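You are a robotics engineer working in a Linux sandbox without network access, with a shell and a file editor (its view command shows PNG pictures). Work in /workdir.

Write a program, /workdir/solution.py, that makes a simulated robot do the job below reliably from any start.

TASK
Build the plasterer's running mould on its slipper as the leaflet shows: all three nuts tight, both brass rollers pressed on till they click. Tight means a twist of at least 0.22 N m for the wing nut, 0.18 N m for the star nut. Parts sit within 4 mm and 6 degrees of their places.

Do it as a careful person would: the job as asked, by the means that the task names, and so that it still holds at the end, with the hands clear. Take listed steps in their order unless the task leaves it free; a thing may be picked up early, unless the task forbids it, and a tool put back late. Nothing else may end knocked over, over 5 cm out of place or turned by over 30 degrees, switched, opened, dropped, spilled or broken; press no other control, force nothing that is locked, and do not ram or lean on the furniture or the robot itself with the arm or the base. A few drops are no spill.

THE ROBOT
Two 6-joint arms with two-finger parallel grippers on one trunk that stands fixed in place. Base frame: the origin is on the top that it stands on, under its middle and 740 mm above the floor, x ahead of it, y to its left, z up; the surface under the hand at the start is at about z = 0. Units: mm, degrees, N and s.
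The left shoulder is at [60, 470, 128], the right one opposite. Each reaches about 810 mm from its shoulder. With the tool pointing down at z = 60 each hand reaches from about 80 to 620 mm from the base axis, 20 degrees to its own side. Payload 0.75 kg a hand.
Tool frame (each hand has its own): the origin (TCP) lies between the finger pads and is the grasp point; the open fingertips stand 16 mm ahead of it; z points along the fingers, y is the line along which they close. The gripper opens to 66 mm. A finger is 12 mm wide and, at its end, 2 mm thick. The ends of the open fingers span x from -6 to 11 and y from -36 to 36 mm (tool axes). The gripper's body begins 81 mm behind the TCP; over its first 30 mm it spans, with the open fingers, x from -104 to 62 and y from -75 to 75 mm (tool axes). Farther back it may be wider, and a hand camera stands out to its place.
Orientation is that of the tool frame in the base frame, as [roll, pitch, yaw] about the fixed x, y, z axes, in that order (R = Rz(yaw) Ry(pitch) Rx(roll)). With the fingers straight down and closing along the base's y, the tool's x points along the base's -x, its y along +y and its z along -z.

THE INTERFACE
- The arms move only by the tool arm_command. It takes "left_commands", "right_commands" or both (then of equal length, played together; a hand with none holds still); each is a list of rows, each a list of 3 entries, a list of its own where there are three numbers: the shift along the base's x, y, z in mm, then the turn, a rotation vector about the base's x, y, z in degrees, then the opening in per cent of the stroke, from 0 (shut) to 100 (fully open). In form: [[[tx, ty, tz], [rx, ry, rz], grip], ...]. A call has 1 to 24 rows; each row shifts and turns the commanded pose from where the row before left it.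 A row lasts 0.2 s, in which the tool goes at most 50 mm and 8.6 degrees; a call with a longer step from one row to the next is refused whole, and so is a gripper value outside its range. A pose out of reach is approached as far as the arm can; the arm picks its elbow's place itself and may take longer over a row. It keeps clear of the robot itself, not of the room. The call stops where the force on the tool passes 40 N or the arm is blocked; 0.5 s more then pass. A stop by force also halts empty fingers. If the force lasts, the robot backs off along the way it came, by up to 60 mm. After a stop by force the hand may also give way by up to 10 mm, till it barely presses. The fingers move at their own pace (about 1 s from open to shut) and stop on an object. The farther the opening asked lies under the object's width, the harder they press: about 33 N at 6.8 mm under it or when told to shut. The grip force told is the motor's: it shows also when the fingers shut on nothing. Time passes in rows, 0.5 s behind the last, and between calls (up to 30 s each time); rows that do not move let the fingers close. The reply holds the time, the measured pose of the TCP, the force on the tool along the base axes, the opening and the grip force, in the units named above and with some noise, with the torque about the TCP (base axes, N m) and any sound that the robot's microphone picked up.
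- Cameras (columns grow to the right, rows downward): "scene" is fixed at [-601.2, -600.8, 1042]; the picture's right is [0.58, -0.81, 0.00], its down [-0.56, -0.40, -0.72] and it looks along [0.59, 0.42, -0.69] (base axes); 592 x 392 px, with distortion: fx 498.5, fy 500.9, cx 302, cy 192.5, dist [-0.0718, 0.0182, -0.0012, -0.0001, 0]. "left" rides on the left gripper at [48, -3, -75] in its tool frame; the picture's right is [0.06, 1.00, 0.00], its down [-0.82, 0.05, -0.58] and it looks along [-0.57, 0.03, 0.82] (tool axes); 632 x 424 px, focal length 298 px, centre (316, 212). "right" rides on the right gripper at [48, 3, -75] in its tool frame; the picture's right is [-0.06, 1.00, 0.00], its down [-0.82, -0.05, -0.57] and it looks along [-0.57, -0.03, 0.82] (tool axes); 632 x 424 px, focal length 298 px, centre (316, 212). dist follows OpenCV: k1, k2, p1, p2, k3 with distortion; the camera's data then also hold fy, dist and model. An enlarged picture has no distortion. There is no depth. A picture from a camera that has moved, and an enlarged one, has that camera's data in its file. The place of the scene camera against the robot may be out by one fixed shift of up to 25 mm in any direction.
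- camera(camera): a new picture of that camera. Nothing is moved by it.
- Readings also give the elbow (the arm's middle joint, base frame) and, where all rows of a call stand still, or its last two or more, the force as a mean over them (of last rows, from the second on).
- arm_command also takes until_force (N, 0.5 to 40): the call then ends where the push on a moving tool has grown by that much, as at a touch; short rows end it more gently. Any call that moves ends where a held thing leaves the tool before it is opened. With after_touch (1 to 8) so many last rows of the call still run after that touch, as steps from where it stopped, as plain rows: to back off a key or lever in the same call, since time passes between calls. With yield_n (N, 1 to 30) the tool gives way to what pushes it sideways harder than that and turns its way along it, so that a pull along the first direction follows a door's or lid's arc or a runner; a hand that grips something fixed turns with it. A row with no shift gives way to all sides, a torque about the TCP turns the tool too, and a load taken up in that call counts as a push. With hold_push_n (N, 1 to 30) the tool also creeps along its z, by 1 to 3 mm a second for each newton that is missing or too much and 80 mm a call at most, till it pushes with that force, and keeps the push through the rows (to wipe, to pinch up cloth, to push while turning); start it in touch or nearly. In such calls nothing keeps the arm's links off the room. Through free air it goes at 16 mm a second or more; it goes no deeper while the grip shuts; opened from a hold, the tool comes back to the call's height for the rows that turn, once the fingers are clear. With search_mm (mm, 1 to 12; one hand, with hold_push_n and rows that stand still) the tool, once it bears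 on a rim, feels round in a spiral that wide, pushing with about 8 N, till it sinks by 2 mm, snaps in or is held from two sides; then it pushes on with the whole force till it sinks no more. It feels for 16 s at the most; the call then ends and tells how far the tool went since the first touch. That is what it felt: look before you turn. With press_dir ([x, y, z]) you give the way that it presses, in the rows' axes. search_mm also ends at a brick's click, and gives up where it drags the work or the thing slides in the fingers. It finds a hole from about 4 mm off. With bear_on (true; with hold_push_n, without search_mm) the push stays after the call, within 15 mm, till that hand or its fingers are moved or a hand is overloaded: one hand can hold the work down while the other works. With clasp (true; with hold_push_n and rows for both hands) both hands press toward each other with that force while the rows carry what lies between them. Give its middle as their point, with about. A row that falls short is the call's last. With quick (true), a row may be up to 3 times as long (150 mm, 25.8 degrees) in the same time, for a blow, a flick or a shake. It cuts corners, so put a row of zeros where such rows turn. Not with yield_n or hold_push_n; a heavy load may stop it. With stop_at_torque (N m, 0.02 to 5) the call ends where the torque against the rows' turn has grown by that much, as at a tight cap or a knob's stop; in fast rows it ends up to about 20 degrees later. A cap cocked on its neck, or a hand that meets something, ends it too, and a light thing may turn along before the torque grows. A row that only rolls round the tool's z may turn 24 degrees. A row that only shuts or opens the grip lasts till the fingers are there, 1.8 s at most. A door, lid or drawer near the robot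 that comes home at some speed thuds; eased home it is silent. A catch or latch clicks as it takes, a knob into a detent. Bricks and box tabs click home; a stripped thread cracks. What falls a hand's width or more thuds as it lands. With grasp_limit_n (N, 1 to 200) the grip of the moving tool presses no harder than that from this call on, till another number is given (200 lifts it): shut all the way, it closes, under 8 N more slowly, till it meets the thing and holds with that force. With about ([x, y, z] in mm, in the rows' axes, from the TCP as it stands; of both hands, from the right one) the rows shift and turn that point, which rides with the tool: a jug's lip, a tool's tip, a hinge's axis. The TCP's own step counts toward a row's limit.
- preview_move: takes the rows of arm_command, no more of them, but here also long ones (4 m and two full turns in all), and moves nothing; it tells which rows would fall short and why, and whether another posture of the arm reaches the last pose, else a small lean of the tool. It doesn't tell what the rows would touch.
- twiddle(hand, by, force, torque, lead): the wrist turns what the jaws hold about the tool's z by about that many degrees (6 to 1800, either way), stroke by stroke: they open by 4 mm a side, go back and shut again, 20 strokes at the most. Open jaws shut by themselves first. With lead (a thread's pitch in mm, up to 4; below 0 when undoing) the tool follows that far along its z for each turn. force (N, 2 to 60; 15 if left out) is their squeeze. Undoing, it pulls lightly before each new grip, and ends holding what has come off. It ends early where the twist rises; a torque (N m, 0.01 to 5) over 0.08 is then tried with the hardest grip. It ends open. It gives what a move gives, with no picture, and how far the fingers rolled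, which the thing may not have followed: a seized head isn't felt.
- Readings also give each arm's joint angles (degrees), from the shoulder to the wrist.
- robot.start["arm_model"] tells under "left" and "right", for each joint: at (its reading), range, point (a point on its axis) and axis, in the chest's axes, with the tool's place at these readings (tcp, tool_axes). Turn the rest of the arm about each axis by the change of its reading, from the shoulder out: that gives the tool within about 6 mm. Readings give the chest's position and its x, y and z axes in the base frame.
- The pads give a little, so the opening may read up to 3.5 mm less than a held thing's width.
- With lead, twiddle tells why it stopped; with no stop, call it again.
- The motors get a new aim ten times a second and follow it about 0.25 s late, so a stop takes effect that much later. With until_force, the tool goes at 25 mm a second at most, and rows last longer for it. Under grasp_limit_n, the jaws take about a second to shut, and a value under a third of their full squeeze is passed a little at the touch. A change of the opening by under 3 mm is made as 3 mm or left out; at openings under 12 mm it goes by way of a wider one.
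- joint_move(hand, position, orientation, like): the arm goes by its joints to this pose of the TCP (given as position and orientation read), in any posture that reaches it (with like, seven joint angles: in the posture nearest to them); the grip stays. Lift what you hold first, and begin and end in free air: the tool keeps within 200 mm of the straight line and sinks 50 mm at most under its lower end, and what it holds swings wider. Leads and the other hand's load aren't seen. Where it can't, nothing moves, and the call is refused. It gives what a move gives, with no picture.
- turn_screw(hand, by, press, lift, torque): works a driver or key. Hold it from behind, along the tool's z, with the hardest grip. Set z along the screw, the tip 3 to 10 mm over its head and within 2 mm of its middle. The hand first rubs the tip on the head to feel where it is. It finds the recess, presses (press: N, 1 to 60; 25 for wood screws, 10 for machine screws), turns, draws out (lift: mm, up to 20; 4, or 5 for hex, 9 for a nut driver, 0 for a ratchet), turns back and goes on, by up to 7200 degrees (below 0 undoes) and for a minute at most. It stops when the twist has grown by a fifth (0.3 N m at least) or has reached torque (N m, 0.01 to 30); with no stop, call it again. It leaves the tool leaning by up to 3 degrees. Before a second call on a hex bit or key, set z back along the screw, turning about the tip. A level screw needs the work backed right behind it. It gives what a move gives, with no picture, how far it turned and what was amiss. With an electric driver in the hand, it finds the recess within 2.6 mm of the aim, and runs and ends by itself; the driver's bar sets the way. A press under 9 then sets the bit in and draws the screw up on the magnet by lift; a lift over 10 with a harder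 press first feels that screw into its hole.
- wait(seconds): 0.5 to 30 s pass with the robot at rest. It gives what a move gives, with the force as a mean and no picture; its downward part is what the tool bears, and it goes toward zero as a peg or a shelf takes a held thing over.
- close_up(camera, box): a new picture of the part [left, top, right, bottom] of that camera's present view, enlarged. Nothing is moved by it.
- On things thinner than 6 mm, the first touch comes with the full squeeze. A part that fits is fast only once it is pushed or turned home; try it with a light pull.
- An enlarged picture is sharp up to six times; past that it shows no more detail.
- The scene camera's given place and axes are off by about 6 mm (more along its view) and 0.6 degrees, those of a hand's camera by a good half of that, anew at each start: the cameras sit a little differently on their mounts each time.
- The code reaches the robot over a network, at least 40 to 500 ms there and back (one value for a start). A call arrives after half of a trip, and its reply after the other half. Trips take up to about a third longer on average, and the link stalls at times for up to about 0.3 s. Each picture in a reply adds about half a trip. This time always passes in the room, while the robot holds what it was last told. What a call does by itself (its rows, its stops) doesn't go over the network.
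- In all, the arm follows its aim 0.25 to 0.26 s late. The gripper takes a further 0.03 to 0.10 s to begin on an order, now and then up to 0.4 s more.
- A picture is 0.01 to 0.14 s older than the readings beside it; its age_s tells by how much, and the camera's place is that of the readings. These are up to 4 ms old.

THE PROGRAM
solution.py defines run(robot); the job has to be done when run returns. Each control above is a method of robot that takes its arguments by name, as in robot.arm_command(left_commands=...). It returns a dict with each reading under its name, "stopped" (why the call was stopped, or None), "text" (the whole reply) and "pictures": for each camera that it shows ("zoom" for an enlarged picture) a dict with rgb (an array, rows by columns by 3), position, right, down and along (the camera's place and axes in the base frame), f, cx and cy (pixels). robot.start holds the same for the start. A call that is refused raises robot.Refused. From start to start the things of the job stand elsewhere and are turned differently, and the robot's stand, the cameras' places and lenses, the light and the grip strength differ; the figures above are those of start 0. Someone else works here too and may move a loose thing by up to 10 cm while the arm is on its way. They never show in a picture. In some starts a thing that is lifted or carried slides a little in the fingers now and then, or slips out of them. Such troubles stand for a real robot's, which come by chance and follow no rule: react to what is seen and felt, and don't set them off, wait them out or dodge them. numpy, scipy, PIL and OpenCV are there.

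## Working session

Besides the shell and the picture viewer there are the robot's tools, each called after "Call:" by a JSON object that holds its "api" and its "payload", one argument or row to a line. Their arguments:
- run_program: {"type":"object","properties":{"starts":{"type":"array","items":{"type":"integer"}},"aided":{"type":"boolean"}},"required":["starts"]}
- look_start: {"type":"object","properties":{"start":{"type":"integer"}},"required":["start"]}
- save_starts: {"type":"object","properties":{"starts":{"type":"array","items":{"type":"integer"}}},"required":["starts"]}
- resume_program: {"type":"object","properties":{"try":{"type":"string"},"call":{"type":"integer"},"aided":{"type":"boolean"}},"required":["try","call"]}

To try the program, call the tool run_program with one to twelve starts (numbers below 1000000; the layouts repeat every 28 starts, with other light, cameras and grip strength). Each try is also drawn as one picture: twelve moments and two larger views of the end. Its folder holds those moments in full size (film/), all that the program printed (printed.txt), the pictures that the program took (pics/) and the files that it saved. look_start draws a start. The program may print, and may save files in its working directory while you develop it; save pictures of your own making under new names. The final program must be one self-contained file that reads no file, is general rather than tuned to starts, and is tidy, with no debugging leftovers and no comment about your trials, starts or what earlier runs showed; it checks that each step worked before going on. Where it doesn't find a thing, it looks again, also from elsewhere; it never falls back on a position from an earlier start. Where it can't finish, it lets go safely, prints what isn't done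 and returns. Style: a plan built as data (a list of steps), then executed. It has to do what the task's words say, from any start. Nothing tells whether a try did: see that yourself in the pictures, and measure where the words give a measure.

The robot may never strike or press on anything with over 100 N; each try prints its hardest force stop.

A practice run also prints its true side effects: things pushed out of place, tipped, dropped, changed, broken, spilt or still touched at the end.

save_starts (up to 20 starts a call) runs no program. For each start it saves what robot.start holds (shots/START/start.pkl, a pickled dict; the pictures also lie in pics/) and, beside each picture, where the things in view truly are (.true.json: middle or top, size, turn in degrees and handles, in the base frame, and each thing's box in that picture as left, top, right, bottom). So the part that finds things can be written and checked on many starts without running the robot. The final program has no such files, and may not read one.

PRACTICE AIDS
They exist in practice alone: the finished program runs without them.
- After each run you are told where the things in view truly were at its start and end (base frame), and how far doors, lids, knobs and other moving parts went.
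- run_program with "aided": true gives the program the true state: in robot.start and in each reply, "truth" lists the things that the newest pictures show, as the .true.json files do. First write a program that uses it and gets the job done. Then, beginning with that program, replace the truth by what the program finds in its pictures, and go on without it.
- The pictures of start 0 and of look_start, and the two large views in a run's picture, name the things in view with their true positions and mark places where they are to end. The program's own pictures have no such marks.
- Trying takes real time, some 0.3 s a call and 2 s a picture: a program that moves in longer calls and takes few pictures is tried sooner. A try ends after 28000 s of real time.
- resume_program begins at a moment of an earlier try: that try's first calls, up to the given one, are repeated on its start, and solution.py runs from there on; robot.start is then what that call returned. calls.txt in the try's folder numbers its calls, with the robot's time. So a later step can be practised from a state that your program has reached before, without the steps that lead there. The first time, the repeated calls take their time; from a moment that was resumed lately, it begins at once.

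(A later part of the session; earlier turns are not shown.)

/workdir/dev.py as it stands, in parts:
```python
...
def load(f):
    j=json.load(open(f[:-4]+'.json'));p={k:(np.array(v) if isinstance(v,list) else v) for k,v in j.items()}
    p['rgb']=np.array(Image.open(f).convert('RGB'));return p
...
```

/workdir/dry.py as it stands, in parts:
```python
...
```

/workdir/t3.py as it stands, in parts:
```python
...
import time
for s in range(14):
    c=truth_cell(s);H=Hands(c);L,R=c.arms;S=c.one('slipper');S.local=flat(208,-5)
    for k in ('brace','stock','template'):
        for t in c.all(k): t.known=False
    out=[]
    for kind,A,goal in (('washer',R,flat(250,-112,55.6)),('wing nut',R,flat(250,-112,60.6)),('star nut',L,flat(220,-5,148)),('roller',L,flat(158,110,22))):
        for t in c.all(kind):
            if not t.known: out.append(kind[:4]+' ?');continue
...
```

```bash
        log('in hand', thing.name, seen, arm.opening, step_of(inv(move.grip.pose) @ inv(thing.local)))

    @staticmethod
    def tool_for(arm, T):
        """The tool's pose that brings its load to this pose."""
        return T @ inv(arm.load.local)

    def landing(self, arm, goals):
        """The goal that suits the load best as it lies in the hand."""
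        there = self.footing(arm.load, goals[0])
        return min(goals, key=lambda goal: min(self.ending(arm, self.tool_for(arm, goal), arm.clamp, *there), 50)
                   + self.strain(arm, self.tool_for(arm, goal)) / 100)

    def let_go(self, arm, parent, T, spreads):
        """Open the fingers, note the load as resting in that pose, and rise clear of it."""
        thing, arm.load = arm.load, None
        arm.set_grip(min(arm.opening + 9, OPEN))
        thing.put(parent, T, spreads)
        tips = at(arm.pose, finger_skin(arm.opening))[:, 2].min()
        self.lift(arm, max(at(T, SKINS[thing.name])[:, 2].max() + 16 - tips, 20))

    def lower(self, arm, goal, entry):
        """Let the load down in short, light steps; gives how far above the goal it stopped."""
        thing = arm.load
        for step in (4, 4, 6, 7, 7, 7, 7, 7):
            before = thing.pose[2, 3] - goal[2, 3]
            arm.line(self.tool_for(arm, moved(goal, Z * max(min(before, entry) - step, -1.5))), 6, free=False)
            height = thing.pose[2, 3] - goal[2, 3]
            log('   lower', step_of(inv(goal) @ thing.pose))
            if height < 0.7 or before - height < 1.0:
                break
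        return height

    def sighting(self, arm, T, target):
        """A tool pose near this one from which the hand's camera sees some points past its load."""
        cell, thing = self.cell, arm.load
        obstacles, load = cell.around(arm, thing), at(thing.local, SKINS[thing.name])
        rated = []
        for heading in range(0, 360, 30):
            for far in (0, 12, 24):
                near = moved(T, turn(Z * heading) @ X * far)
                eye, q = at(near, arm.camera.local[:3, 3]), arm.joints(near)
                depth = cast(obstacles + [(arm.fingers.solids, near), (thing.solids, near @ thing.local)], eye, unit(target - eye))[0]
                hidden = (depth < np.linalg.norm(target - eye, axis=1) - 6).mean()
                if joint_room(q) > 0.5:
                    rated.append((hidden + far / 100, len(rated), near, q))
        for _, _, near, q in sorted(rated):
            if cell.room(arm, [q], obstacles, load=load).min() > 7:
                return near
        return T

    def put(self, arm, parent, goals, entry=0.0, mouth=(0, 0, 0), near_enough=3.5):
        """Bring the load to one of the goals, on a thing or on the bench, and let go of it there; gives its pose on that.
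        It starts to go onto a pin or into a hole at the height of entry, with the point that is its mouth."""
        cell, thing = self.cell, arm.load
        local = self.landing(arm, goals) if parent is None else inv(parent.pose) @ self.landing(arm, goals)

        def goal(height=0.0):
            return moved(local if parent is None else parent.pose @ local, Z * height)

        def ring():
            return at(goal(entry), np.array(mouth) + [(x, y, 0) for x in (-7, 0, 7) for y in (-7, 0, 7)])

        def look(things, enlarged=True):
            points = np.vstack([at(thing.pose, SKINS[thing.name]), ring()]) if enlarged else None
            return cell.look(arm, things, points, {thing: SLID, parent: NUDGED})

        near = [body for body in cell.things if parent is not None and (
            body is parent or body.parent is parent and norm(body.pose[:3, 3] - goal()[:3, 3]) < 150)]
        rise = overhang(self.tool_for(arm, goal()), arm.clamp + 8, goal()[2, 3])
        entry = max(entry, rise)
        cell.travel(arm, self.sighting(arm, self.tool_for(arm, goal(entry + 15)), ring()))
        arm.pause()
        seen = [look(near + [thing], enlarged) for enlarged in (False, True)]
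        if near and not any(result[body] for result in seen for body in near):
            raise Trouble("the %s isn't where it was" % parent.name, parent)
        arm.line(self.tool_for(arm, goal(entry + 7)))
        for _ in range(3):
            look([thing] + near)
            arm.settle(self.tool_for(arm, goal(entry + 3)), 0.6 if entry > rise else 1.0, at(thing.local, mouth))
            log('   aligned', step_of(inv(goal()) @ thing.pose))
            if self.lower(arm, goal(rise), entry - rise) < near_enough:
                self.let_go(arm, parent, goal(), (0.4, 0.4, 1.5, 0.5, 0.5, 1.5) if entry > rise else (1, 1, 0.1, 0.1, 0.1, 2))
                return local
            arm.line(self.tool_for(arm, goal(entry + 5)))
            thing.loosen((0.5, 0.5, 0.5, 1, 1, 0.5))
        raise Trouble("the %s doesn't go on" % thing.name)

    def drag(self, arm, washer, goals):
        """Draw a washer that can't be pinched into the open, with a corner of the shut fingertips in its hole."""
        level, obstacles = self.footing(washer, washer.pose)
        hole = at(washer.pose, Z * 5)
        start = np.r_[hole[:2], level + 2.5]
        if hole[2] > level + 13:
            return False

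        def gap(a, b):
            return gaps(np.linspace(a, b, 15), obstacles, 40).min()

        rays = [turn(Z * heading) @ X for heading in range(0, 360, 15)]
        turns = [start + ray * far for ray in rays for far in (7, 14, 24) if gap(start, start + ray * far) > min(gap(start, start), 11.5) - 0.3]
        ways = [(via, via + ray * far) for via in turns if gap(via, via) > 12 for ray in rays[::2] for far in (10, 25, 40)]
        ways = [(via, end) for via, end in ways if self.footing(washer, pose(end - Z * 2.5))[0] == level
                and all(self.footing(washer, pose(end - Z * 2.5 + 11 * ray))[0] == level for ray in rays[::6]) and gap(via, end) > 12]
        ways.sort(key=lambda way: (norm(way[0] - start) + norm(way[1] - way[0])) / 6 - min(gap(way[1], way[1]), 32) - way[1][0] / 8)
        tried = []
        for via, end in ways:
            if len(tried) < 8 and all(norm(end - other) > 10 for other in tried):
                tried.append(end)
                moves = self.moves(arm, washer, pose(end - Z * 2.5), goals)
                points = [hole - Z * 3, start + unit(via - start) * 6 - Z * 0.5, via - Z * 0.5, end - Z * 0.5]
                rated = [(sum(self.strain(arm, T) + self.crowding(arm, T, 0, level, obstacles) for T in path) + 4 * grip.cost, k, path)
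                         for k, grip in enumerate(low_grips(0, 0, ALL_ROUND, (-52, -45, -38, 38, 45, 52)) * bool(moves))
                         for path in [[pose(point) @ grip.pose for point in points]]]
                for cost, _, path in sorted(rated)[:6]:
                    if cost < np.inf and all(self.passes(arm, T, 0) for T in path):
                        log('drag', start, via, end, cost, moves[0].cost)
                        self.cell.park(self.cell.other(arm))
                        self.approach(arm, washer, inv(washer.pose) @ moved(path[0], Z * 2), 0)
                        shift = at(washer.pose, Z * 5) - hole
                        for T in path:
                            arm.line(moved(T, shift * (1, 1, 0)), 5, free=False)
                        self.lift(arm, 30)
                        washer.put(None, pose(end - Z * 2.5 + shift * (1, 1, 0)), (2, 2, 0.1, 0.1, 0.1, 2))
                        self.confirm(arm, washer, *self.cell.landmarks(washer))
                        return True
        return False
E
cat > src/j_job.py <<'E'


# ---------------------------------------------------------------- the job

Seat = namedtuple("Seat", "pose entry mouth near_enough turns")
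Thread = namedtuple("Thread", "bottom pitch height ahead opening torque")
STOCK_TOP, ROLLER_HOME, HOLD = 146.5, 24.3, 12.0
THREADS = {"wing nut": Thread(bottom=39.0, pitch=1.25, height=20.5, ahead=66, opening=52, torque=0.5),
           "star nut": Thread(bottom=148.0, pitch=1.25, height=33.0, ahead=90, opening=46, torque=0.4)}


def seat_of(kind, sign):
    """Where a part goes on the slipper, on its left (+1) or right (-1); for a nut, where its thread takes."""
    return {"stock": Seat(flat(0, 0, 22), 18.0, (0, 0, -18), 4.0, [0]),
            "brace": Seat(flat(42, 65.8 * sign, 22, 90 + 90 * sign), 31.0, (0, -41, 0), 4.0, [0]),
            "washer": Seat(flat(42, 107 * sign, 34), 19.0, (0, 0, 0), 10.0, ALL_ROUND),
            "wing nut": Seat(flat(42, 107 * sign, 46.5), 6.5, (0, 0, 0), 3.5, ALL_ROUND),
            "template": Seat(flat(0, 0, 22), 16.5, (12, 0, 123.5), 5.0, [0]),
            "star nut": Seat(flat(12, 0, 155), 7.0, (0, 0, 0), 4.0, ALL_ROUND),
            "roller": Seat(flat(-50, 115 * sign, 26), 8.5, (0, 0, 0), 5.0, ALL_ROUND)}[kind]


class Job(Hands):
    """The steps that the plan is made of."""

    def __init__(self, cell):
        super().__init__(cell)
        self.scout, self.slipper, self.fitted = Scout(cell), cell.one("slipper"), {}

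    def loose(self, kind):
        """The parts of a kind that aren't fitted yet."""
        self.scout.find([kind])
        things = [thing for thing in self.cell.all(kind) if thing.known and thing not in self.fitted.values()]
        if not things:
            raise Trouble("the %s can't be found" % kind)
        return things

    def goals(self, kind, arm):
        seat = seat_of(kind, arm.sign)
        return [self.slipper.pose @ seat.pose @ flat(0, 0, 0, a) for a in seat.turns]

    def rests(self, thing, arm):
        """Free spots in this arm's reach to put a thing down at, the handiest first: (parent, pose)."""
        spots = [(self.slipper, self.slipper.pose @ flat(-10, 76 * arm.sign, 22))]
        if thing.name in SYMMETRY and ("stock", 1) in self.fitted:
            spots = [(self.slipper, self.slipper.pose @ flat(42, 0, STOCK_TOP))]
        spots = [spot for spot in spots if not any(norm((body.pose - spot[1])[:3, 3]) < 20 for body in self.cell.things)]
        others = [body.shape for body in self.cell.things if body.known and body is not thing]
        bench = np.array([(x, y * arm.sign, 0.0) for x in range(200, 381, 30) for y in range(200, 381, 30)])
        bench = bench[gaps(bench, others, 100) > 40 + np.abs(SKINS[thing.name][:, :2]).max()]
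        return spots + [(None, pose(spot)) for spot in sorted(bench, key=lambda spot: np.hypot(spot[0] - 280, abs(spot[1]) - 260))[:2]]

    def move_to(self, porters, things, parent, poses, limit):
        """Have one of some arms put one of the things down in one of the poses; gives that thing."""
        for porter in porters:
            chosen = self.choose(porter, things, poses, limit)
            if chosen:
                log('shift', porter.side, chosen[0].name, poses[0][:3, 3], 'cost', chosen[1].cost, step_of(chosen[1].grip.pose), chosen[1].opening)
                self.grab(porter, *chosen)
                self.put(porter, parent, poses)
                self.confirm(porter, chosen[0], *self.cell.landmarks(chosen[0]))
                return chosen[0]
        return None

    def pass_on(self, arm, things, goals, limit):
        """Have either arm put one of the things where this arm can bring it to one of the goals from."""
        period = SYMMETRY.get(things[0].name, 360)
        for parent, spot in self.rests(things[0], arm):
            rated = {heading: self.moves(arm, things[0], spot @ flat(0, 0, 0, heading), goals)
                     for heading in range(0, period, 180 if period == 360 else 30)}
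            rated = {heading: moves[0].cost for heading, moves in rated.items() if moves}
            poses = [spot @ flat(0, 0, 0, a) for heading, cost in rated.items() if cost < min(rated.values()) + 0.6
                     for a in range(heading, 360, period)]
            if poses and self.move_to((arm, self.cell.other(arm)), things, parent, poses, limit):
                return True
        return False

    def open_up(self, things, limit):
        """Bring one of some things that are hard to get at into the open, with the arm on its side."""
        for thing in things:
            arm = self.cell.left if thing.pose[1, 3] > 0 else self.cell.right
            for parent, spot in self.rests(thing, arm)[-2:]:
                poses = [spot @ flat(0, 0, 0, a) for a in ALL_ROUND]
                if self.move_to([arm], [thing], parent, poses, limit) or thing.name == "washer" and self.drag(arm, thing, poses):
                    return True
        return False

    def within_reach(self, kind, arm):
        """Shift parts of a kind about till this arm can bring one to its place; gives it and the move."""
        for _ in range(5):
            things, goals = self.loose(kind), self.goals(kind, arm)
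            for limit in (FAIR, np.inf):
                chosen = self.choose(arm, things, goals, limit)
                if chosen:
                    return chosen
                if kind not in HOLDERS and (self.pass_on(arm, things, goals, limit) or self.open_up(things, limit)):
                    break
            else:
                break
        raise Trouble("the %s hand can't get at the %s" % (arm.side, kind))

    def touch(self, arm, spot, force):
        """Bear down with the shut fingertips at a tool pose in the slipper's frame."""
        cell, slipper = self.cell, self.slipper
        arm.set_grip(0)
        cell.travel(arm, moved(slipper.pose @ spot, Z * 22))
        arm.pause()
        if self.watch(arm, slipper) is False:
            raise Trouble("the slipper isn't where it was", slipper)
        arm.settle(moved(slipper.pose @ spot, Z * 4), 1.0, FINGERTIPS)
        arm.line(moved(slipper.pose @ spot, -Z * 1.5), free=False)
        return arm.bear(-Z * force)

    def window(self, arm, nut, T, opening):
        """The longest run of readings through which the last joint turns the open hand clear of everything."""
        q, obstacles, runs = arm.joints(T), self.cell.around(arm, nut), [[]]
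        for roll in range(-166, 167, 4):
            if (self.cell.room(arm, [np.r_[q[:5], roll]], obstacles, opening, within=10) > (1, 6)).all():
                runs[-1].append(roll)
            else:
                runs.append([])
        run = max(runs, key=len)
        if len(run) * 4 <= SYMMETRY[nut.name] + 8:
            raise Trouble("there is no room to turn the %s" % nut.name)
        return run[0], run[-1]

    # ---- the steps

    def survey(self, kind, arm):
        self.scout.survey()

    def centre(self, kind, arm):
        """Draw the slipper to where each arm reaches its own half and both reach the middle."""
        cell, slipper = self.cell, self.slipper
        others = [body.shape for body in cell.things if body.known and body is not slipper] + [TRUNK]
        rated = []
        for x in range(196, 217, 4):
            for y in range(-20, 17, 4):
                for heading in (-6, -3, 0, 3, 6):
                    goal = flat(x, y, 0, heading)
                    points = np.vstack([at(blend(slipper.pose, goal, share), SKINS[kind][::3]) for share in (0.5, 1)])
                    cost = ((x - 208) / 8) ** 2 + ((y + 3) / 10) ** 2 + (heading / 4) ** 2
                    rated.append((cost + (16 - gaps(points, others, 16).min()) ** 2 / 12, len(rated), goal))
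        goal = min(rated)[2]
        log('centre', step_of(goal), min(rated)[0])
        off = step_of(inv(goal) @ slipper.pose)
        if norm(off[:2]) < 6 and abs(off[5]) < 3:
            return
        for hand in (arm, cell.other(arm)):
            chosen = self.choose(hand, [slipper], [goal])
            if chosen:
                break
        else:
            raise Trouble("neither hand can get at the slipper")
        self.take(hand, *chosen)
        for _ in range(2):
            hand.line(self.tool_for(hand, goal), pace=8, free=False)
            hand.pause()
            slipper.loosen((1, 1, 0.3, 0.3, 0.3, 4))
            cell.look(hand, [slipper])
        self.let_go(hand, None, flat(*slipper.pose[:2, 3], 0, heading_of(slipper.pose)), (2, 2, 0.1, 0.05, 0.05, 2))
        self.lift(hand, 40)
        self.confirm(hand, slipper)
        log('slipper', step_of(slipper.pose))
        if norm(step_of(inv(goal) @ slipper.pose)[[0, 1, 5]] / (8, 10, 5)) > 1:
            raise Trouble("the slipper isn't in the middle")

    def hand_over(self, kind, arm):
        """Put a part where this arm can take it, unless one is there already."""
        self.within_reach(kind, arm)

    def fit(self, kind, arm):
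        """Put a part in its place on this arm's side."""
        slipper, seat = self.slipper, seat_of(kind, arm.sign)
        if arm.load is None:
            thing, move = self.within_reach(kind, arm)
            log('move', kind, 'cost', move.cost, step_of(move.grip.pose), move.opening)
            self.grab(arm, thing, move)
        thing = arm.load
        local = self.put(arm, slipper, self.goals(kind, arm), seat.entry, seat.mouth, seat.near_enough)
        slipper.loosen((0.5, 0.5, 0, 0, 0, 0.3))
        self.confirm(arm, thing, slipper)
        off = step_of(inv(local) @ thing.local)
        log('seated', kind, off)
        if norm(off[:2]) > 2.5 or abs(off[2]) > (4.5 if kind in SYMMETRY else 3) or norm(off[3:5]) > 5:
            raise Trouble("the %s doesn't sit right" % kind)
        thing.put(slipper, slipper.pose @ local @ flat(0, 0, 0, off[5] * (kind in THREADS)), (0.3, 0.3, 0.3, 0.2, 0.2, 0.5))
        self.fitted[kind, arm.sign] = thing

    def tighten(self, kind, arm):
        """Screw a nut down stroke by stroke and draw it tight, while the other hand holds the slipper."""
        cell, slipper, helper = self.cell, self.slipper, self.cell.other(arm)
        nut, thread = self.fitted[kind, arm.sign], THREADS[kind]
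        self.touch(helper, flat(-12, 105 * helper.sign, 22) @ low_grips(0, 0, [90 * helper.sign], [25])[0].pose, HOLD)

        def grip(height):
            return slipper.pose @ pose(np.r_[nut.local[:2, 3], height + thread.height], downward(heading_of(nut.local) + thread.ahead))

        def start():
            T = grip(nut.local[2, 3])
            roll = arm.joints(T)[5]
            return T @ flat(0, 0, 0, first + (roll - first) % SYMMETRY[kind] - roll)

        first, last = self.window(arm, nut, grip(thread.bottom), thread.opening)
        log('window', first, last)
        arm.set_grip(thread.opening)
        cell.travel(arm, moved(start(), Z * 25))
        arm.pause()
        self.watch(arm, nut, slipper)
        arm.settle(moved(start(), Z * 15), 1.0)
        snug, twist = False, 0.0
        for stroke in range(30):
            arm.settle(start(), 1.2, tries=3)
            arm.bear(0 * Z)
            arm.set_grip(0)
            before = arm.q[5]
            log('stroke', stroke, 'grip', arm.opening, 'q6 %.0f' % before, 'nut', nut.local[:3, 3], 'S', step_of(slipper.pose)[[0, 1, 5]])
            if not snug and arm.roll(last - arm.q[5], 12, stop_at_torque=0.12)["stopped"]:
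                snug = True
                helper.bear(-Z * HOLD)
            if snug:
                arm.bear(-4 * Z)
            while snug and twist < thread.torque and arm.q[5] < last:
                arm.roll(4)
                twist = arm.pause(2)[arm.side + "_torque"][2]
                log('   q6 %.0f twist %.2f' % (arm.q[5], twist), arm.opening)
            turned = arm.q[5] - before
            nut.local = moved(nut.local @ flat(0, 0, 0, -turned), -Z * thread.pitch * turned / 360)
            nut.loosen((0, 0, 0.2, 0, 0, 5 + 10 * snug))
            slipper.loosen((0.7, 0.7, 0, 0, 0, 0.3))
            arm.bear(0 * Z)
            arm.set_grip(thread.opening)
            if twist >= thread.torque:
                break
            arm.roll(arm.joints(start())[5] - arm.q[5])
            cell.look(arm, [slipper, nut], at(nut.pose, SKINS[kind]), {slipper: NUDGED, nut: (0, 0, 1, 0, 0, 25)})
            snug = snug and twist > 0.1
            if abs(arm.joints(start())[5] - arm.q[5]) > 20:
                arm.roll(arm.joints(start())[5] - arm.q[5])
        self.lift(arm, 35)
        self.lift(helper, 35)
        nut.loosen((0, 0, 1, 0, 0, 0))
        self.watch(arm, nut, slipper)
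        log('tight', kind, twist, nut.local[:3, 3])
        if twist < thread.torque or nut.local[2, 3] > thread.bottom + 2.5:
            raise Trouble("the %s isn't tight" % kind)

    def press(self, kind, arm):
        """Press a roller home on its pin with the fingertips."""
        roller, slipper = self.fitted[kind, arm.sign], self.slipper
        top = flat(*roller.local[:2, 3], roller.local[2, 3] + 18)
        level, obstacles = self.footing(roller, slipper.pose @ top)
        rated = [(grip.cost + self.strain(arm, T) + self.crowding(arm, T, 0, level - 1, obstacles), k, top @ grip.pose)
                 for k, grip in enumerate(low_grips(0, 0, range(0, 360, 30), (-10, -5, 0, 5, 10)))
                 for T in [slipper.pose @ top @ grip.pose]]
        log('press', min(rated)[:2])
        heard = self.touch(arm, min(rated)[2], 4)["text"]
        for force in (8, 12, 16, 20, 25, 30):
            if "snap" not in heard and "click" not in heard:
                heard = arm.bear(-Z * force)["text"] + arm.pause(2)["text"]
                log('  force', force, at(inv(slipper.pose) @ arm.pose, FINGERTIPS), "snap" in heard)
        self.lift(arm, 30)
        roller.loosen((0, 0, 3, 0, 0, 0))
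        self.confirm(arm, roller, slipper)
        log('pressed', step_of(roller.local))
        if "snap" not in heard and "click" not in heard and roller.local[2, 3] > ROLLER_HOME:
            raise Trouble("the roller doesn't click home")

    def clear(self, kind, arm):
        """Take both hands away from the work."""
        for hand in (arm, self.cell.other(arm)):
            self.cell.park(hand)

    # ---- when a step fails

    def recover(self, lost, keep):
        """Ease off, rise clear and look for what was lost. A load is put down unless it is to be kept."""
        for thing in lost:
            self.scout.lose(thing)
        for arm in self.cell.arms:
            if arm.pose[2, 3] < 230:
                arm.bear(0 * Z)
                if arm.load is self.slipper:
                    self.let_go(arm, None, self.slipper.pose, NUDGED)
                if arm.load is None and arm.grip == 0 and arm.opening > 1:
                    arm.set_grip(min(arm.opening + 9, OPEN))
                self.lift(arm, max(110 - arm.pose[2, 3], 35))
        self.scout.find({thing.name for thing in lost})
        for arm in self.cell.arms:
            thing = arm.load
            if thing is not None and not keep(arm):
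                if thing.name in HOLDERS:
                    holder, seat = self.cell.one(HOLDERS[thing.name][0]), seat_of(thing.name, 1)
                    self.put(arm, holder, [holder.pose], seat.entry, seat.mouth, seat.near_enough)
                else:
                    parent, spot = self.rests(thing, arm)[-1]
                    self.put(arm, parent, [spot @ flat(0, 0, 0, a) for a in ALL_ROUND])

    def attempt(self, action, kind, side):
        """Do a step of the plan, trying again after a trouble; tells whether it got done."""
        arm, lost = getattr(self.cell, side), None
        for tries in range(6):
            try:
                if lost is not None:
                    self.recover(lost, lambda hand: action == "fit" and hand is arm and tries % 2)
                if action != "survey":
                    self.loose("slipper")
                getattr(self, action)(kind, arm)
                return True
            except (Trouble, self.cell.robot.Refused) as trouble:
                print("%s %s (%s): %s" % (action, kind, side, trouble))
                log('TROUBLE', trouble)
                lost = getattr(trouble, "lost", ())
        for last in (lambda: self.recover(lost, lambda hand: False), lambda: self.clear(kind, arm)):
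            try:
                last()
            except (Trouble, self.cell.robot.Refused) as trouble:
                print("while stopping:", trouble)
        return False


FAIR = 12.0

PLAN = [
    ("survey", "things", "left"),
    ("centre", "slipper", "left"),
    ("hand_over", "brace", "left"),
    ("fit", "stock", "left"),
    ("fit", "brace", "right"),
    ("fit", "brace", "left"),
    ("fit", "washer", "right"),
    ("fit", "washer", "left"),
    ("fit", "wing nut", "right"),
    ("tighten", "wing nut", "right"),
    ("fit", "wing nut", "left"),
    ("tighten", "wing nut", "left"),
    ("fit", "template", "left"),
    ("fit", "star nut", "left"),
    ("tighten", "star nut", "left"),
    ("fit", "roller", "left"),
    ("press", "roller", "left"),
    ("fit", "roller", "right"),
    ("press", "roller", "right"),
    ("clear", "hands", "right"),
]


def run(robot):
    job = Job(Cell(robot))
    for done, step in enumerate(PLAN):
        if not job.attempt(*step):
            print("Not done:", "; ".join("%s %s (%s)" % left for left in PLAN[done:]))
            return
    print("The running mould is built.")
E
cat > dry.py <<'E'
# dry run of the plan with an ideal robot and no pictures: dry.py layout... (>=100: random layouts)
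exec(open('off.py').read())
import time,traceback,copy
src=open('/workdir/devhooks.py').read();exec(src[src.index('def from_truth'):src.index('def checkpoint')],globals())
V=os.environ.get('V')
def log(*a):
    if V or a[0] in('move','shift','drag','TROUBLE','press','window'):
        if a[0]=='move': OUT.append('%s %.1f'%(a[1][:4],a[3]))
        elif a[0]=='shift': OUT.append('[%s %s>%d,%d,%d %.1f]'%(a[1][0],a[2][:4],*a[3],a[5]))
        elif a[0]=='drag': OUT.append('[DRAG %d,%d>%d,%d>%d,%d %.0f %.1f]'%(*a[1][:2],*a[2][:2],*a[3][:2],a[4],a[5]))
        elif a[0]=='TROUBLE': OUT.append('!!%s'%a[1])
        elif a[0]=='press': OUT.append('press %.1f'%a[1][0])
        elif a[0]=='window': OUT.append('w%d'%(a[2]-a[1]))
        if V: print(*a)
class Refused(Exception): pass
LIM=float(os.environ.get('LIM',5.5))
Cell.reaches=lambda s,a,T: a.spare(a.joints(T),a.opening)>LIM
Cell.look=lambda s,arm,things,points=None,slacks={}: {t:True for t in things if t.known}
Cell.fit=lambda *a,**k: True
Scout.find=lambda *a,**k: None
Scout.survey=lambda s: [s.cell.park(a) for a in s.cell.arms]
def follow(s,path,pace=30,free=True,**o):
    s.q=np.array(path[-1]);s.aim=s.q.copy();s.read=forward(s.shoulder,s.q)[0];return dict(stopped=None,text='snap')
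Arm.follow=follow
Arm.pause=lambda s,*a,**k: {'stopped':None,'text':'',s.side+'_torque':[0,0,.6]}
def set_grip(s,w,**k):
    s.grip=w;s.opening=w or getattr(s,'expect',0);s.expect=0;s.fingers.solids=finger_shape(s.opening)
Arm.set_grip=set_grip
def roll(s,by,rate=0,**k):
    s.follow([s.q+np.eye(6)[5]*by]);return dict(stopped=True)
Arm.roll=roll
_ap=Hands.approach
def ap(s,arm,thing,local,opening):
    _ap(s,arm,thing,local,opening);arm.expect=[g.width for g in GRIPS[thing.name] if g.pose is local][0] if opening else 0
Hands.approach=ap
_t=Job.tighten
def tighten(s,kind,arm):
    n=s.fitted[kind,arm.sign];n.local[2,3]=THREADS[kind].bottom;_t(s,kind,arm)
Job.tighten=tighten
TR=[json.load(open(f'/workdir/shots/{s}/pics/000_scene.true.json'))['things'] for s in range(14)]
def layout(s):
    class Rb: start=pickle.load(open(f'/workdir/shots/0/start.pkl','rb'))
    Rb.Refused=Refused
    r=np.random.default_rng(s)
    while True:
        c=Cell(Rb)
        if s<100: from_truth(c,TR[s]);return c
        d=[]
        for names in (('slipper',),('leaflet',),('brace',),('washer',),('wing',),('roller',),('star',)):
            d+=[copy.deepcopy(t) for t in TR[r.integers(14)] if any(n in t['name'] for n in names)]
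        for t in d:
            if 'washer' in t['name']:
                if t['centre'][2]<20:
                    peg=np.array([12,-260 if t['centre'][1]>-300 else -340]);v=np.array(t['centre'][:2])-peg;a=r.uniform(0,6.28)
                    if norm(v)<24: t['centre'][:2]=list(peg+norm(v)*np.array([np.cos(a),np.sin(a)]))
            elif 'leaflet' not in t['name'] and 'slipper' not in t['name']:
                t['centre'][:2]=list(np.array(t['centre'][:2])+r.normal(size=2)*(4 if 'wing' in t['name'] else 12));t['yaw']+=r.normal()*8
        from_truth(c,d)
        ok=all(gaps(at(t.pose,SKINS[t.name])+Z*.5*0,above([u.shape for u in c.things if u.known and u is not t and (u.name!='tray' or t.name not in MIRRORING)]+[TRUNK],1),10).min()>(1 if t.name in MIRRORING else 8)
               for t in c.things if t.known and t.name in PAIRED+('star nut','slipper'))
        if ok: return c
if __name__=='__main__':
  for s in map(int,sys.argv[1:]):
    OUT=[];t0=time.time();c=layout(s);J=Job(c)
    for t in c.things:
        if not t.known: OUT.append('nt:'+t.name)
    try:
        for n,step in enumerate(PLAN):
            if V: print('STEP',step)
            if not J.attempt(*step): OUT.append('FAILED %s'%(step,));break
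    except Exception: OUT.append(traceback.format_exc())
    print(s,'%.0fs'%(time.time()-t0),' '.join(OUT),flush=True)
E
(timeout 550 python3 dry.py 1 3 5 7 9 11 13 > o0.txt 2>&1 &) ; timeout 550 python3 dry.py 0 2 4 6 8 10 12 > o1.txt 2>&1; cat o0.txt o1.txt
```

```text
tighten wing nut (right): the wing nut isn't tight
tighten wing nut (right): the wing nut isn't tight
tighten wing nut (right): the wing nut isn't tight
tighten wing nut (right): the wing nut isn't tight
tighten wing nut (right): the wing nut isn't tight
tighten wing nut (right): the wing nut isn't tight
1 35s [r brac>197,71,22 3.0] stoc 2.5 brac 2.5 brac 2.6 wash 3.6 [r wash>249,-4,146 3.7] wash 2.6 wing 3.5 w192 !!the wing nut isn't tight w192 !!the wing nut isn't tight w192 !!the wing nut isn't tight w192 !!the wing nut isn't tight w192 !!the wing nut isn't tight w192 !!the wing nut isn't tight FAILED ('tighten', 'wing nut', 'right')
tighten wing nut (right): the wing nut isn't tight
tighten wing nut (right): the wing nut isn't tight
tighten wing nut (right): the wing nut isn't tight
tighten wing nut (right): the wing nut isn't tight
tighten wing nut (right): the wing nut isn't tight
tighten wing nut (right): the wing nut isn't tight
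3 65s [r brac>197,71,22 3.0] stoc 2.5 brac 2.5 brac 2.6 wash 3.8 [DRAG 29,-340>35,-316>35,-306 12 4.3] [r wash>250,-4,146 4.4] wash 2.6 wing 3.4 w192 !!the wing nut isn't tight w192 !!the wing nut isn't tight w192 !!the wing nut isn't tight w192 !!the wing nut isn't tight w192 !!the wing nut isn't tight w192 !!the wing nut isn't tight FAILED ('tighten', 'wing nut', 'right')
tighten wing nut (right): the wing nut isn't tight
tighten wing nut (right): the wing nut isn't tight
tighten wing nut (right): the wing nut isn't tight
tighten wing nut (right): the wing nut isn't tight
tighten wing nut (right): the wing nut isn't tight
tighten wing nut (right): the wing nut isn't tight
5 29s [r brac>198,72,22 3.0] stoc 2.5 brac 2.5 brac 2.6 wash 3.8 [r wash>250,-3,146 5.6] wash 2.6 wing 3.3 w192 !!the wing nut isn't tight w192 !!the wing nut isn't tight w192 !!the wing nut isn't tight w192 !!the wing nut isn't tight w192 !!the wing nut isn't tight w192 !!the wing nut isn't tight FAILED ('tighten', 'wing nut', 'right')
tighten wing nut (right): the wing nut isn't tight
tighten wing nut (right): the wing nut isn't tight
tighten wing nut (right): the wing nut isn't tight
tighten wing nut (right): the wing nut isn't tight
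tighten wing nut (right): the wing nut isn't tight
tighten wing nut (right): the wing nut isn't tight
7 64s [r brac>198,71,22 3.0] stoc 2.5 brac 2.6 brac 2.6 wash 6.8 [DRAG 12,-279>16,-283>38,-296 11 3.5] [r wash>250,-4,146 3.5] wash 2.6 wing 3.5 w192 !!the wing nut isn't tight w192 !!the wing nut isn't tight w192 !!the wing nut isn't tight w192 !!the wing nut isn't tight w192 !!the wing nut isn't tight w192 !!the wing nut isn't tight FAILED ('tighten', 'wing nut', 'right')
tighten wing nut (right): the wing nut isn't tight
tighten wing nut (right): the wing nut isn't tight
tighten wing nut (right): the wing nut isn't tight
tighten wing nut (right): the wing nut isn't tight
tighten wing nut (right): the wing nut isn't tight
tighten wing nut (right): the wing nut isn't tight
9 33s [r brac>197,72,22 3.0] stoc 2.5 brac 2.5 brac 2.6 wash 3.4 [r wash>249,-3,146 6.4] wash 2.6 wing 3.2 w192 !!the wing nut isn't tight w192 !!the wing nut isn't tight w192 !!the wing nut isn't tight w192 !!the wing nut isn't tight w192 !!the wing nut isn't tight w192 !!the wing nut isn't tight FAILED ('tighten', 'wing nut', 'right')
tighten wing nut (right): the wing nut isn't tight
tighten wing nut (right): the wing nut isn't tight
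tighten wing nut (right): the wing nut isn't tight
tighten wing nut (right): the wing nut isn't tight
tighten wing nut (right): the wing nut isn't tight
tighten wing nut (right): the wing nut isn't tight
0 45s [r brac>198,72,22 3.1] stoc 2.5 brac 2.6 brac 2.6 wash 6.2 [r wash>250,-3,146 6.6] wash 2.6 wing 3.4 w192 !!the wing nut isn't tight w192 !!the wing nut isn't tight w192 !!the wing nut isn't tight w192 !!the wing nut isn't tight w192 !!the wing nut isn't tight w192 !!the wing nut isn't tight FAILED ('tighten', 'wing nut', 'right')
tighten wing nut (right): the wing nut isn't tight
tighten wing nut (right): the wing nut isn't tight
tighten wing nut (right): the wing nut isn't tight
tighten wing nut (right): the wing nut isn't tight
tighten wing nut (right): the wing nut isn't tight
tighten wing nut (right): the wing nut isn't tight
2 30s [r brac>197,68,22 2.9] stoc 2.5 brac 2.5 brac 2.6 wash 7.9 [r wash>250,-7,146 8.3] wash 2.6 wing 3.1 w192 !!the wing nut isn't tight w192 !!the wing nut isn't tight w192 !!the wing nut isn't tight w192 !!the wing nut isn't tight w192 !!the wing nut isn't tight w192 !!the wing nut isn't tight FAILED ('tighten', 'wing nut', 'right')
tighten wing nut (right): the wing nut isn't tight
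tighten wing nut (right): the wing nut isn't tight
tighten wing nut (right): the wing nut isn't tight
tighten wing nut (right): the wing nut isn't tight
tighten wing nut (right): the wing nut isn't tight
tighten wing nut (right): the wing nut isn't tight
4 64s [r brac>198,72,22 2.9] stoc 2.5 brac 2.5 brac 2.6 wash 3.9 [DRAG 28,-341>33,-336>45,-314 11 3.7] [r wash>250,-3,146 3.8] wash 2.6 wing 3.5 w192 !!the wing nut isn't tight w192 !!the wing nut isn't tight w192 !!the wing nut isn't tight w192 !!the wing nut isn't tight w192 !!the wing nut isn't tight w192 !!the wing nut isn't tight FAILED ('tighten', 'wing nut', 'right')
tighten wing nut (right): the wing nut isn't tight
tighten wing nut (right): the wing nut isn't tight
tighten wing nut (right): the wing nut isn't tight
tighten wing nut (right): the wing nut isn't tight
tighten wing nut (right): the wing nut isn't tight
tighten wing nut (right): the wing nut isn't tight
6 32s nt:leaflet [r brac>198,72,22 3.0] stoc 2.5 brac 2.5 brac 2.6 wash 3.8 [r wash>250,-3,146 7.6] wash 2.6 wing 3.2 w192 !!the wing nut isn't tight w192 !!the wing nut isn't tight w192 !!the wing nut isn't tight w192 !!the wing nut isn't tight w192 !!the wing nut isn't tight w192 !!the wing nut isn't tight FAILED ('tighten', 'wing nut', 'right')
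fit washer (left): the washer can't be found
fit washer (left): the washer can't be found
fit washer (left): the washer can't be found
fit washer (left): the washer can't be found
fit washer (left): the washer can't be found
fit washer (left): the washer can't be found
8 12s nt:washer nt:leaflet [r brac>197,72,22 3.0] stoc 2.5 brac 2.6 brac 2.6 wash 4.7 !!the washer can't be found !!the washer can't be found !!the washer can't be found !!the washer can't be found !!the washer can't be found !!the washer can't be found FAILED ('fit', 'washer', 'left')
tighten wing nut (right): the wing nut isn't tight
tighten wing nut (right): the wing nut isn't tight
tighten wing nut (right): the wing nut isn't tight
tighten wing nut (right): the wing nut isn't tight
tighten wing nut (right): the wing nut isn't tight
tighten wing nut (right): the wing nut isn't tight
10 58s [r brac>194,63,22 2.9] stoc 2.5 brac 2.5 brac 2.7 wash 3.9 [DRAG 12,-318>21,-308>30,-303 11 3.7] [r wash>249,-9,146 3.8] wash 2.6 wing 3.7 w196 !!the wing nut isn't tight w196 !!the wing nut isn't tight w196 !!the wing nut isn't tight w196 !!the wing nut isn't tight w196 !!the wing nut isn't tight w196 !!the wing nut isn't tight FAILED ('tighten', 'wing nut', 'right')
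tighten wing nut (right): the wing nut isn't tight
tighten wing nut (right): the wing nut isn't tight
tighten wing nut (right): the wing nut isn't tight
tighten wing nut (right): the wing nut isn't tight
tighten wing nut (right): the wing nut isn't tight
tighten wing nut (right): the wing nut isn't tight
12 34s [r brac>198,68,22 2.9] stoc 2.5 brac 2.5 brac 2.6 wash 4.1 [r wash>250,-7,146 6.4] wash 2.6 wing 3.2 w192 !!the wing nut isn't tight w192 !!the wing nut isn't tight w192 !!the wing nut isn't tight w192 !!the wing nut isn't tight w192 !!the wing nut isn't tight w192 !!the wing nut isn't tight FAILED ('tighten', 'wing nut', 'right')
```

```bash
cd /workdir && python3 - <<'P'
s=open('dry.py').read()
s=s.replace("s.follow([s.q+np.eye(6)[5]*by]);return dict(stopped=True)","s.follow([s.q+np.eye(6)[5]*(2 if k else by)]);return dict(stopped=True)")
s=s.replace("def layout(s):","""for s in range(14):
    for k in ('left','right'):
        for t in json.load(open(f'/workdir/shots/{s}/pics/000_{k}.true.json'))['things']:
            if not any(u['name']==t['name'] and u['centre']==t['centre'] for u in TR[s]): TR[s].append(t)
    if sum('washer' in t['name'] for t in TR[s])<2: TR[s].append(dict(name='washer',centre=[12,-340,21],yaw=0,tilt=0))
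print=lambda *a,_p=print,**k: None if len(a)==1 and not V else _p(*a,**k)
def layout(s):""")
open('dry.py','w').write(s)
P
(timeout 570 python3 dry.py 1 3 5 7 9 11 13 > o0.txt 2>&1 &) ; timeout 570 python3 dry.py 0 2 4 6 8 10 12 > o1.txt 2>&1; sleep 5; cat o0.txt o1.txt | cut -c1-700
```

```text
1 78s [r brac>197,71,22 3.0] stoc 2.5 brac 2.5 brac 2.6 wash 3.6 [r wash>249,-4,146 3.7] wash 2.6 wing 3.5 w192 [r wing>249,-4,146 4.3] wing 2.7 w188 temp 3.0 star 4.6 w332 roll 3.7 press 1.2 [l roll>249,-4,146 6.5] roll 2.7 press 1.2
3 100s [r brac>197,71,22 3.0] stoc 2.5 brac 2.5 brac 2.6 wash 3.8 [DRAG 29,-340>35,-316>35,-306 12 4.3] [r wash>250,-4,146 4.4] wash 2.6 wing 3.4 w192 [r wing>250,-4,146 6.0] wing 2.7 w188 temp 3.0 star 3.3 w332 roll 2.7 press 1.2 [l roll>250,-4,146 4.4] roll 2.7 press 1.2
5 65s [r brac>198,72,22 3.0] stoc 2.5 brac 2.5 brac 2.6 wash 3.8 [r wash>250,-3,146 5.6] wash 2.6 wing 3.3 w192 [r wing>250,-3,146 4.3] wing 2.7 w188 temp 3.0 star 5.0 w332 roll 2.9 press 1.2 [l roll>250,-3,146 3.1] roll 2.7 press 1.2
7 101s [r brac>198,71,22 3.0] stoc 2.5 brac 2.6 brac 2.6 wash 6.8 [DRAG 12,-279>16,-283>38,-296 11 3.5] [r wash>250,-4,146 3.5] wash 2.6 wing 3.5 w192 [r wing>250,-4,146 4.8] wing 2.7 w188 temp 3.0 star 3.1 w332 roll 2.7 press 1.2 [l roll>250,-4,146 5.5] roll 2.7 press 1.2

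tighten wing nut (right): the wing nut isn't tight
tighten wing nut (right): the wing nut isn't tight
tighten wing nut (right): the wing nut isn't tight
tighten wing nut (right): the wing nut isn't tight
tighten wing nut (right): the wing nut isn't tight
13 35s nt:leaflet [r brac>197,71,22 2.9] stoc 2.5 brac 2.5 brac 2.6 wash 3.8 [r wash>249,-4,146 4.2] wash 2.6 wing 3.5 w192 !!the wing nut isn't tight w192 !!the wing nut isn't tight w192 !!the wing nut isn't tight w192 !!the wing nut isn't tight w192 !!the wing nut isn't tight w192 !!the wing nut isn't tight FAILED ('tighten', 'wing nut', 'right')
0 92s [r brac>198,72,22 3.1] stoc 2.5 brac 2.6 brac 2.6 wash 6.2 [r wash>250,-3,146 6.6] wash 2.6 wing 3.4 w192 [r wing>250,-3,146 3.5] wing 2.7 w188 temp 3.0 star 4.6 w332 roll 3.1 press 1.2 [l roll>250,-3,146 4.1] roll 2.7 press 1.2
2 64s [r brac>197,68,22 2.9] stoc 2.5 brac 2.5 brac 2.6 wash 7.9 [r wash>250,-7,146 8.3] wash 2.6 wing 3.1 w192 [r wing>250,-7,146 4.7] wing 2.7 w188 temp 3.0 star 4.3 w332 roll 3.2 press 1.2 [l roll>250,-7,146 4.2] roll 2.7 press 1.2
```

```bash
cd /workdir; ps aux | grep dry.py | head; cat o1.txt | cut -c1-400; tr -d '\000' < o0.txt | grep -v "^tighten" | tail -4 | cut -c1-400
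```

```text
agent     6837  0.0  0.0   4320  2652 ?        S    11:19   0:00 grep dry.py
0 92s [r brac>198,72,22 3.1] stoc 2.5 brac 2.6 brac 2.6 wash 6.2 [r wash>250,-3,146 6.6] wash 2.6 wing 3.4 w192 [r wing>250,-3,146 3.5] wing 2.7 w188 temp 3.0 star 4.6 w332 roll 3.1 press 1.2 [l roll>250,-3,146 4.1] roll 2.7 press 1.2
2 64s [r brac>197,68,22 2.9] stoc 2.5 brac 2.5 brac 2.6 wash 7.9 [r wash>250,-7,146 8.3] wash 2.6 wing 3.1 w192 [r wing>250,-7,146 4.7] wing 2.7 w188 temp 3.0 star 4.3 w332 roll 3.2 press 1.2 [l roll>250,-7,146 4.2] roll 2.7 press 1.2
3 100s [r brac>197,71,22 3.0] stoc 2.5 brac 2.5 brac 2.6 wash 3.8 [DRAG 29,-340>35,-316>35,-306 12 4.3] [r wash>250,-4,146 4.4] wash 2.6 wing 3.4 w192 [r wing>250,-4,146 6.0] wing 2.7 w188 temp 3.0 star 3.3 w332 roll 2.7 press 1.2 [l roll>250,-4,146 4.4] roll 2.7 press 1.2
5 65s [r brac>198,72,22 3.0] stoc 2.5 brac 2.5 brac 2.6 wash 3.8 [r wash>250,-3,146 5.6] wash 2.6 wing 3.3 w192 [r wing>250,-3,146 4.3] wing 2.7 w188 temp 3.0 star 5.0 w332 roll 2.9 press 1.2 [l roll>250,-3,146 3.1] roll 2.7 press 1.2
7 101s [r brac>198,71,22 3.0] stoc 2.5 brac 2.6 brac 2.6 wash 6.8 [DRAG 12,-279>16,-283>38,-296 11 3.5] [r wash>250,-4,146 3.5] wash 2.6 wing 3.5 w192 [r wing>250,-4,146 4.8] wing 2.7 w188 temp 3.0 star 3.1 w332 roll 2.7 press 1.2 [l roll>250,-4,146 5.5] roll 2.7 press 1.2
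13 35s nt:leaflet [r brac>197,71,22 2.9] stoc 2.5 brac 2.5 brac 2.6 wash 3.8 [r wash>249,-4,146 4.2] wash 2.6 wing 3.5 w192 !!the wing nut isn't tight w192 !!the wing nut isn't tight w192 !!the wing nut isn't tight w192 !!the wing nut isn't tight w192 !!the wing nut isn't tight w192 !!the wing nut isn't tight FAILED ('tighten', 'wing nut', 'right')
```

```bash
cd /workdir && for s in 4 9; do (V=1 timeout 150 python3 -X faulthandler -c "
import faulthandler,sys;faulthandler.dump_traceback_later(140);sys.argv=['dry.py','$s'];exec(open('dry.py').read())" > p$s.txt 2>&1 &) ; done; sleep 152; for s in 4 9; do grep -v "lower\|aligned\|   off\|q6\|seated\|in hand" p$s.txt | tail -22 | cut -c1-160; done
```

```text
Timeout (0:02:20)!
Thread 0x00007f5456741780 (most recent call first):
  File "<string>", line 332 in gaps
  File "<string>", line 977 in <genexpr>
  File "<string>", line 977 in room
  File "<string>", line 1485 in crowding
  File "<string>", line 1508 in moves
  File "<string>", line 1530 in choose
  File "<string>", line 1781 in move_to
  File "<string>", line 1809 in open_up
  File "<string>", line 1821 in within_reach
  File "<string>", line 1901 in fit
  File "<string>", line 2033 in attempt
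  File "<string>", line 76 in <module>
  File "<string>", line 2 in <module>
Timeout (0:02:20)!
Thread 0x00007fa4f7923780 (most recent call first):
  File "<string>", line 330 in gaps
  File "<string>", line 977 in <genexpr>
  File "<string>", line 977 in room
  File "<string>", line 1485 in crowding
  File "<string>", line 1494 in ending
  File "<string>", line 1499 in <lambda>
  File "<string>", line 1453 in lookup
  File "<string>", line 1513 in <genexpr>
  File "<string>", line 1513 in moves
  File "<string>", line 1794 in pass_on
  File "<string>", line 1821 in within_reach
  File "<string>", line 1901 in fit
  File "<string>", line 2033 in attempt
  File "<string>", line 76 in <module>
  File "<string>", line 2 in <module>
```

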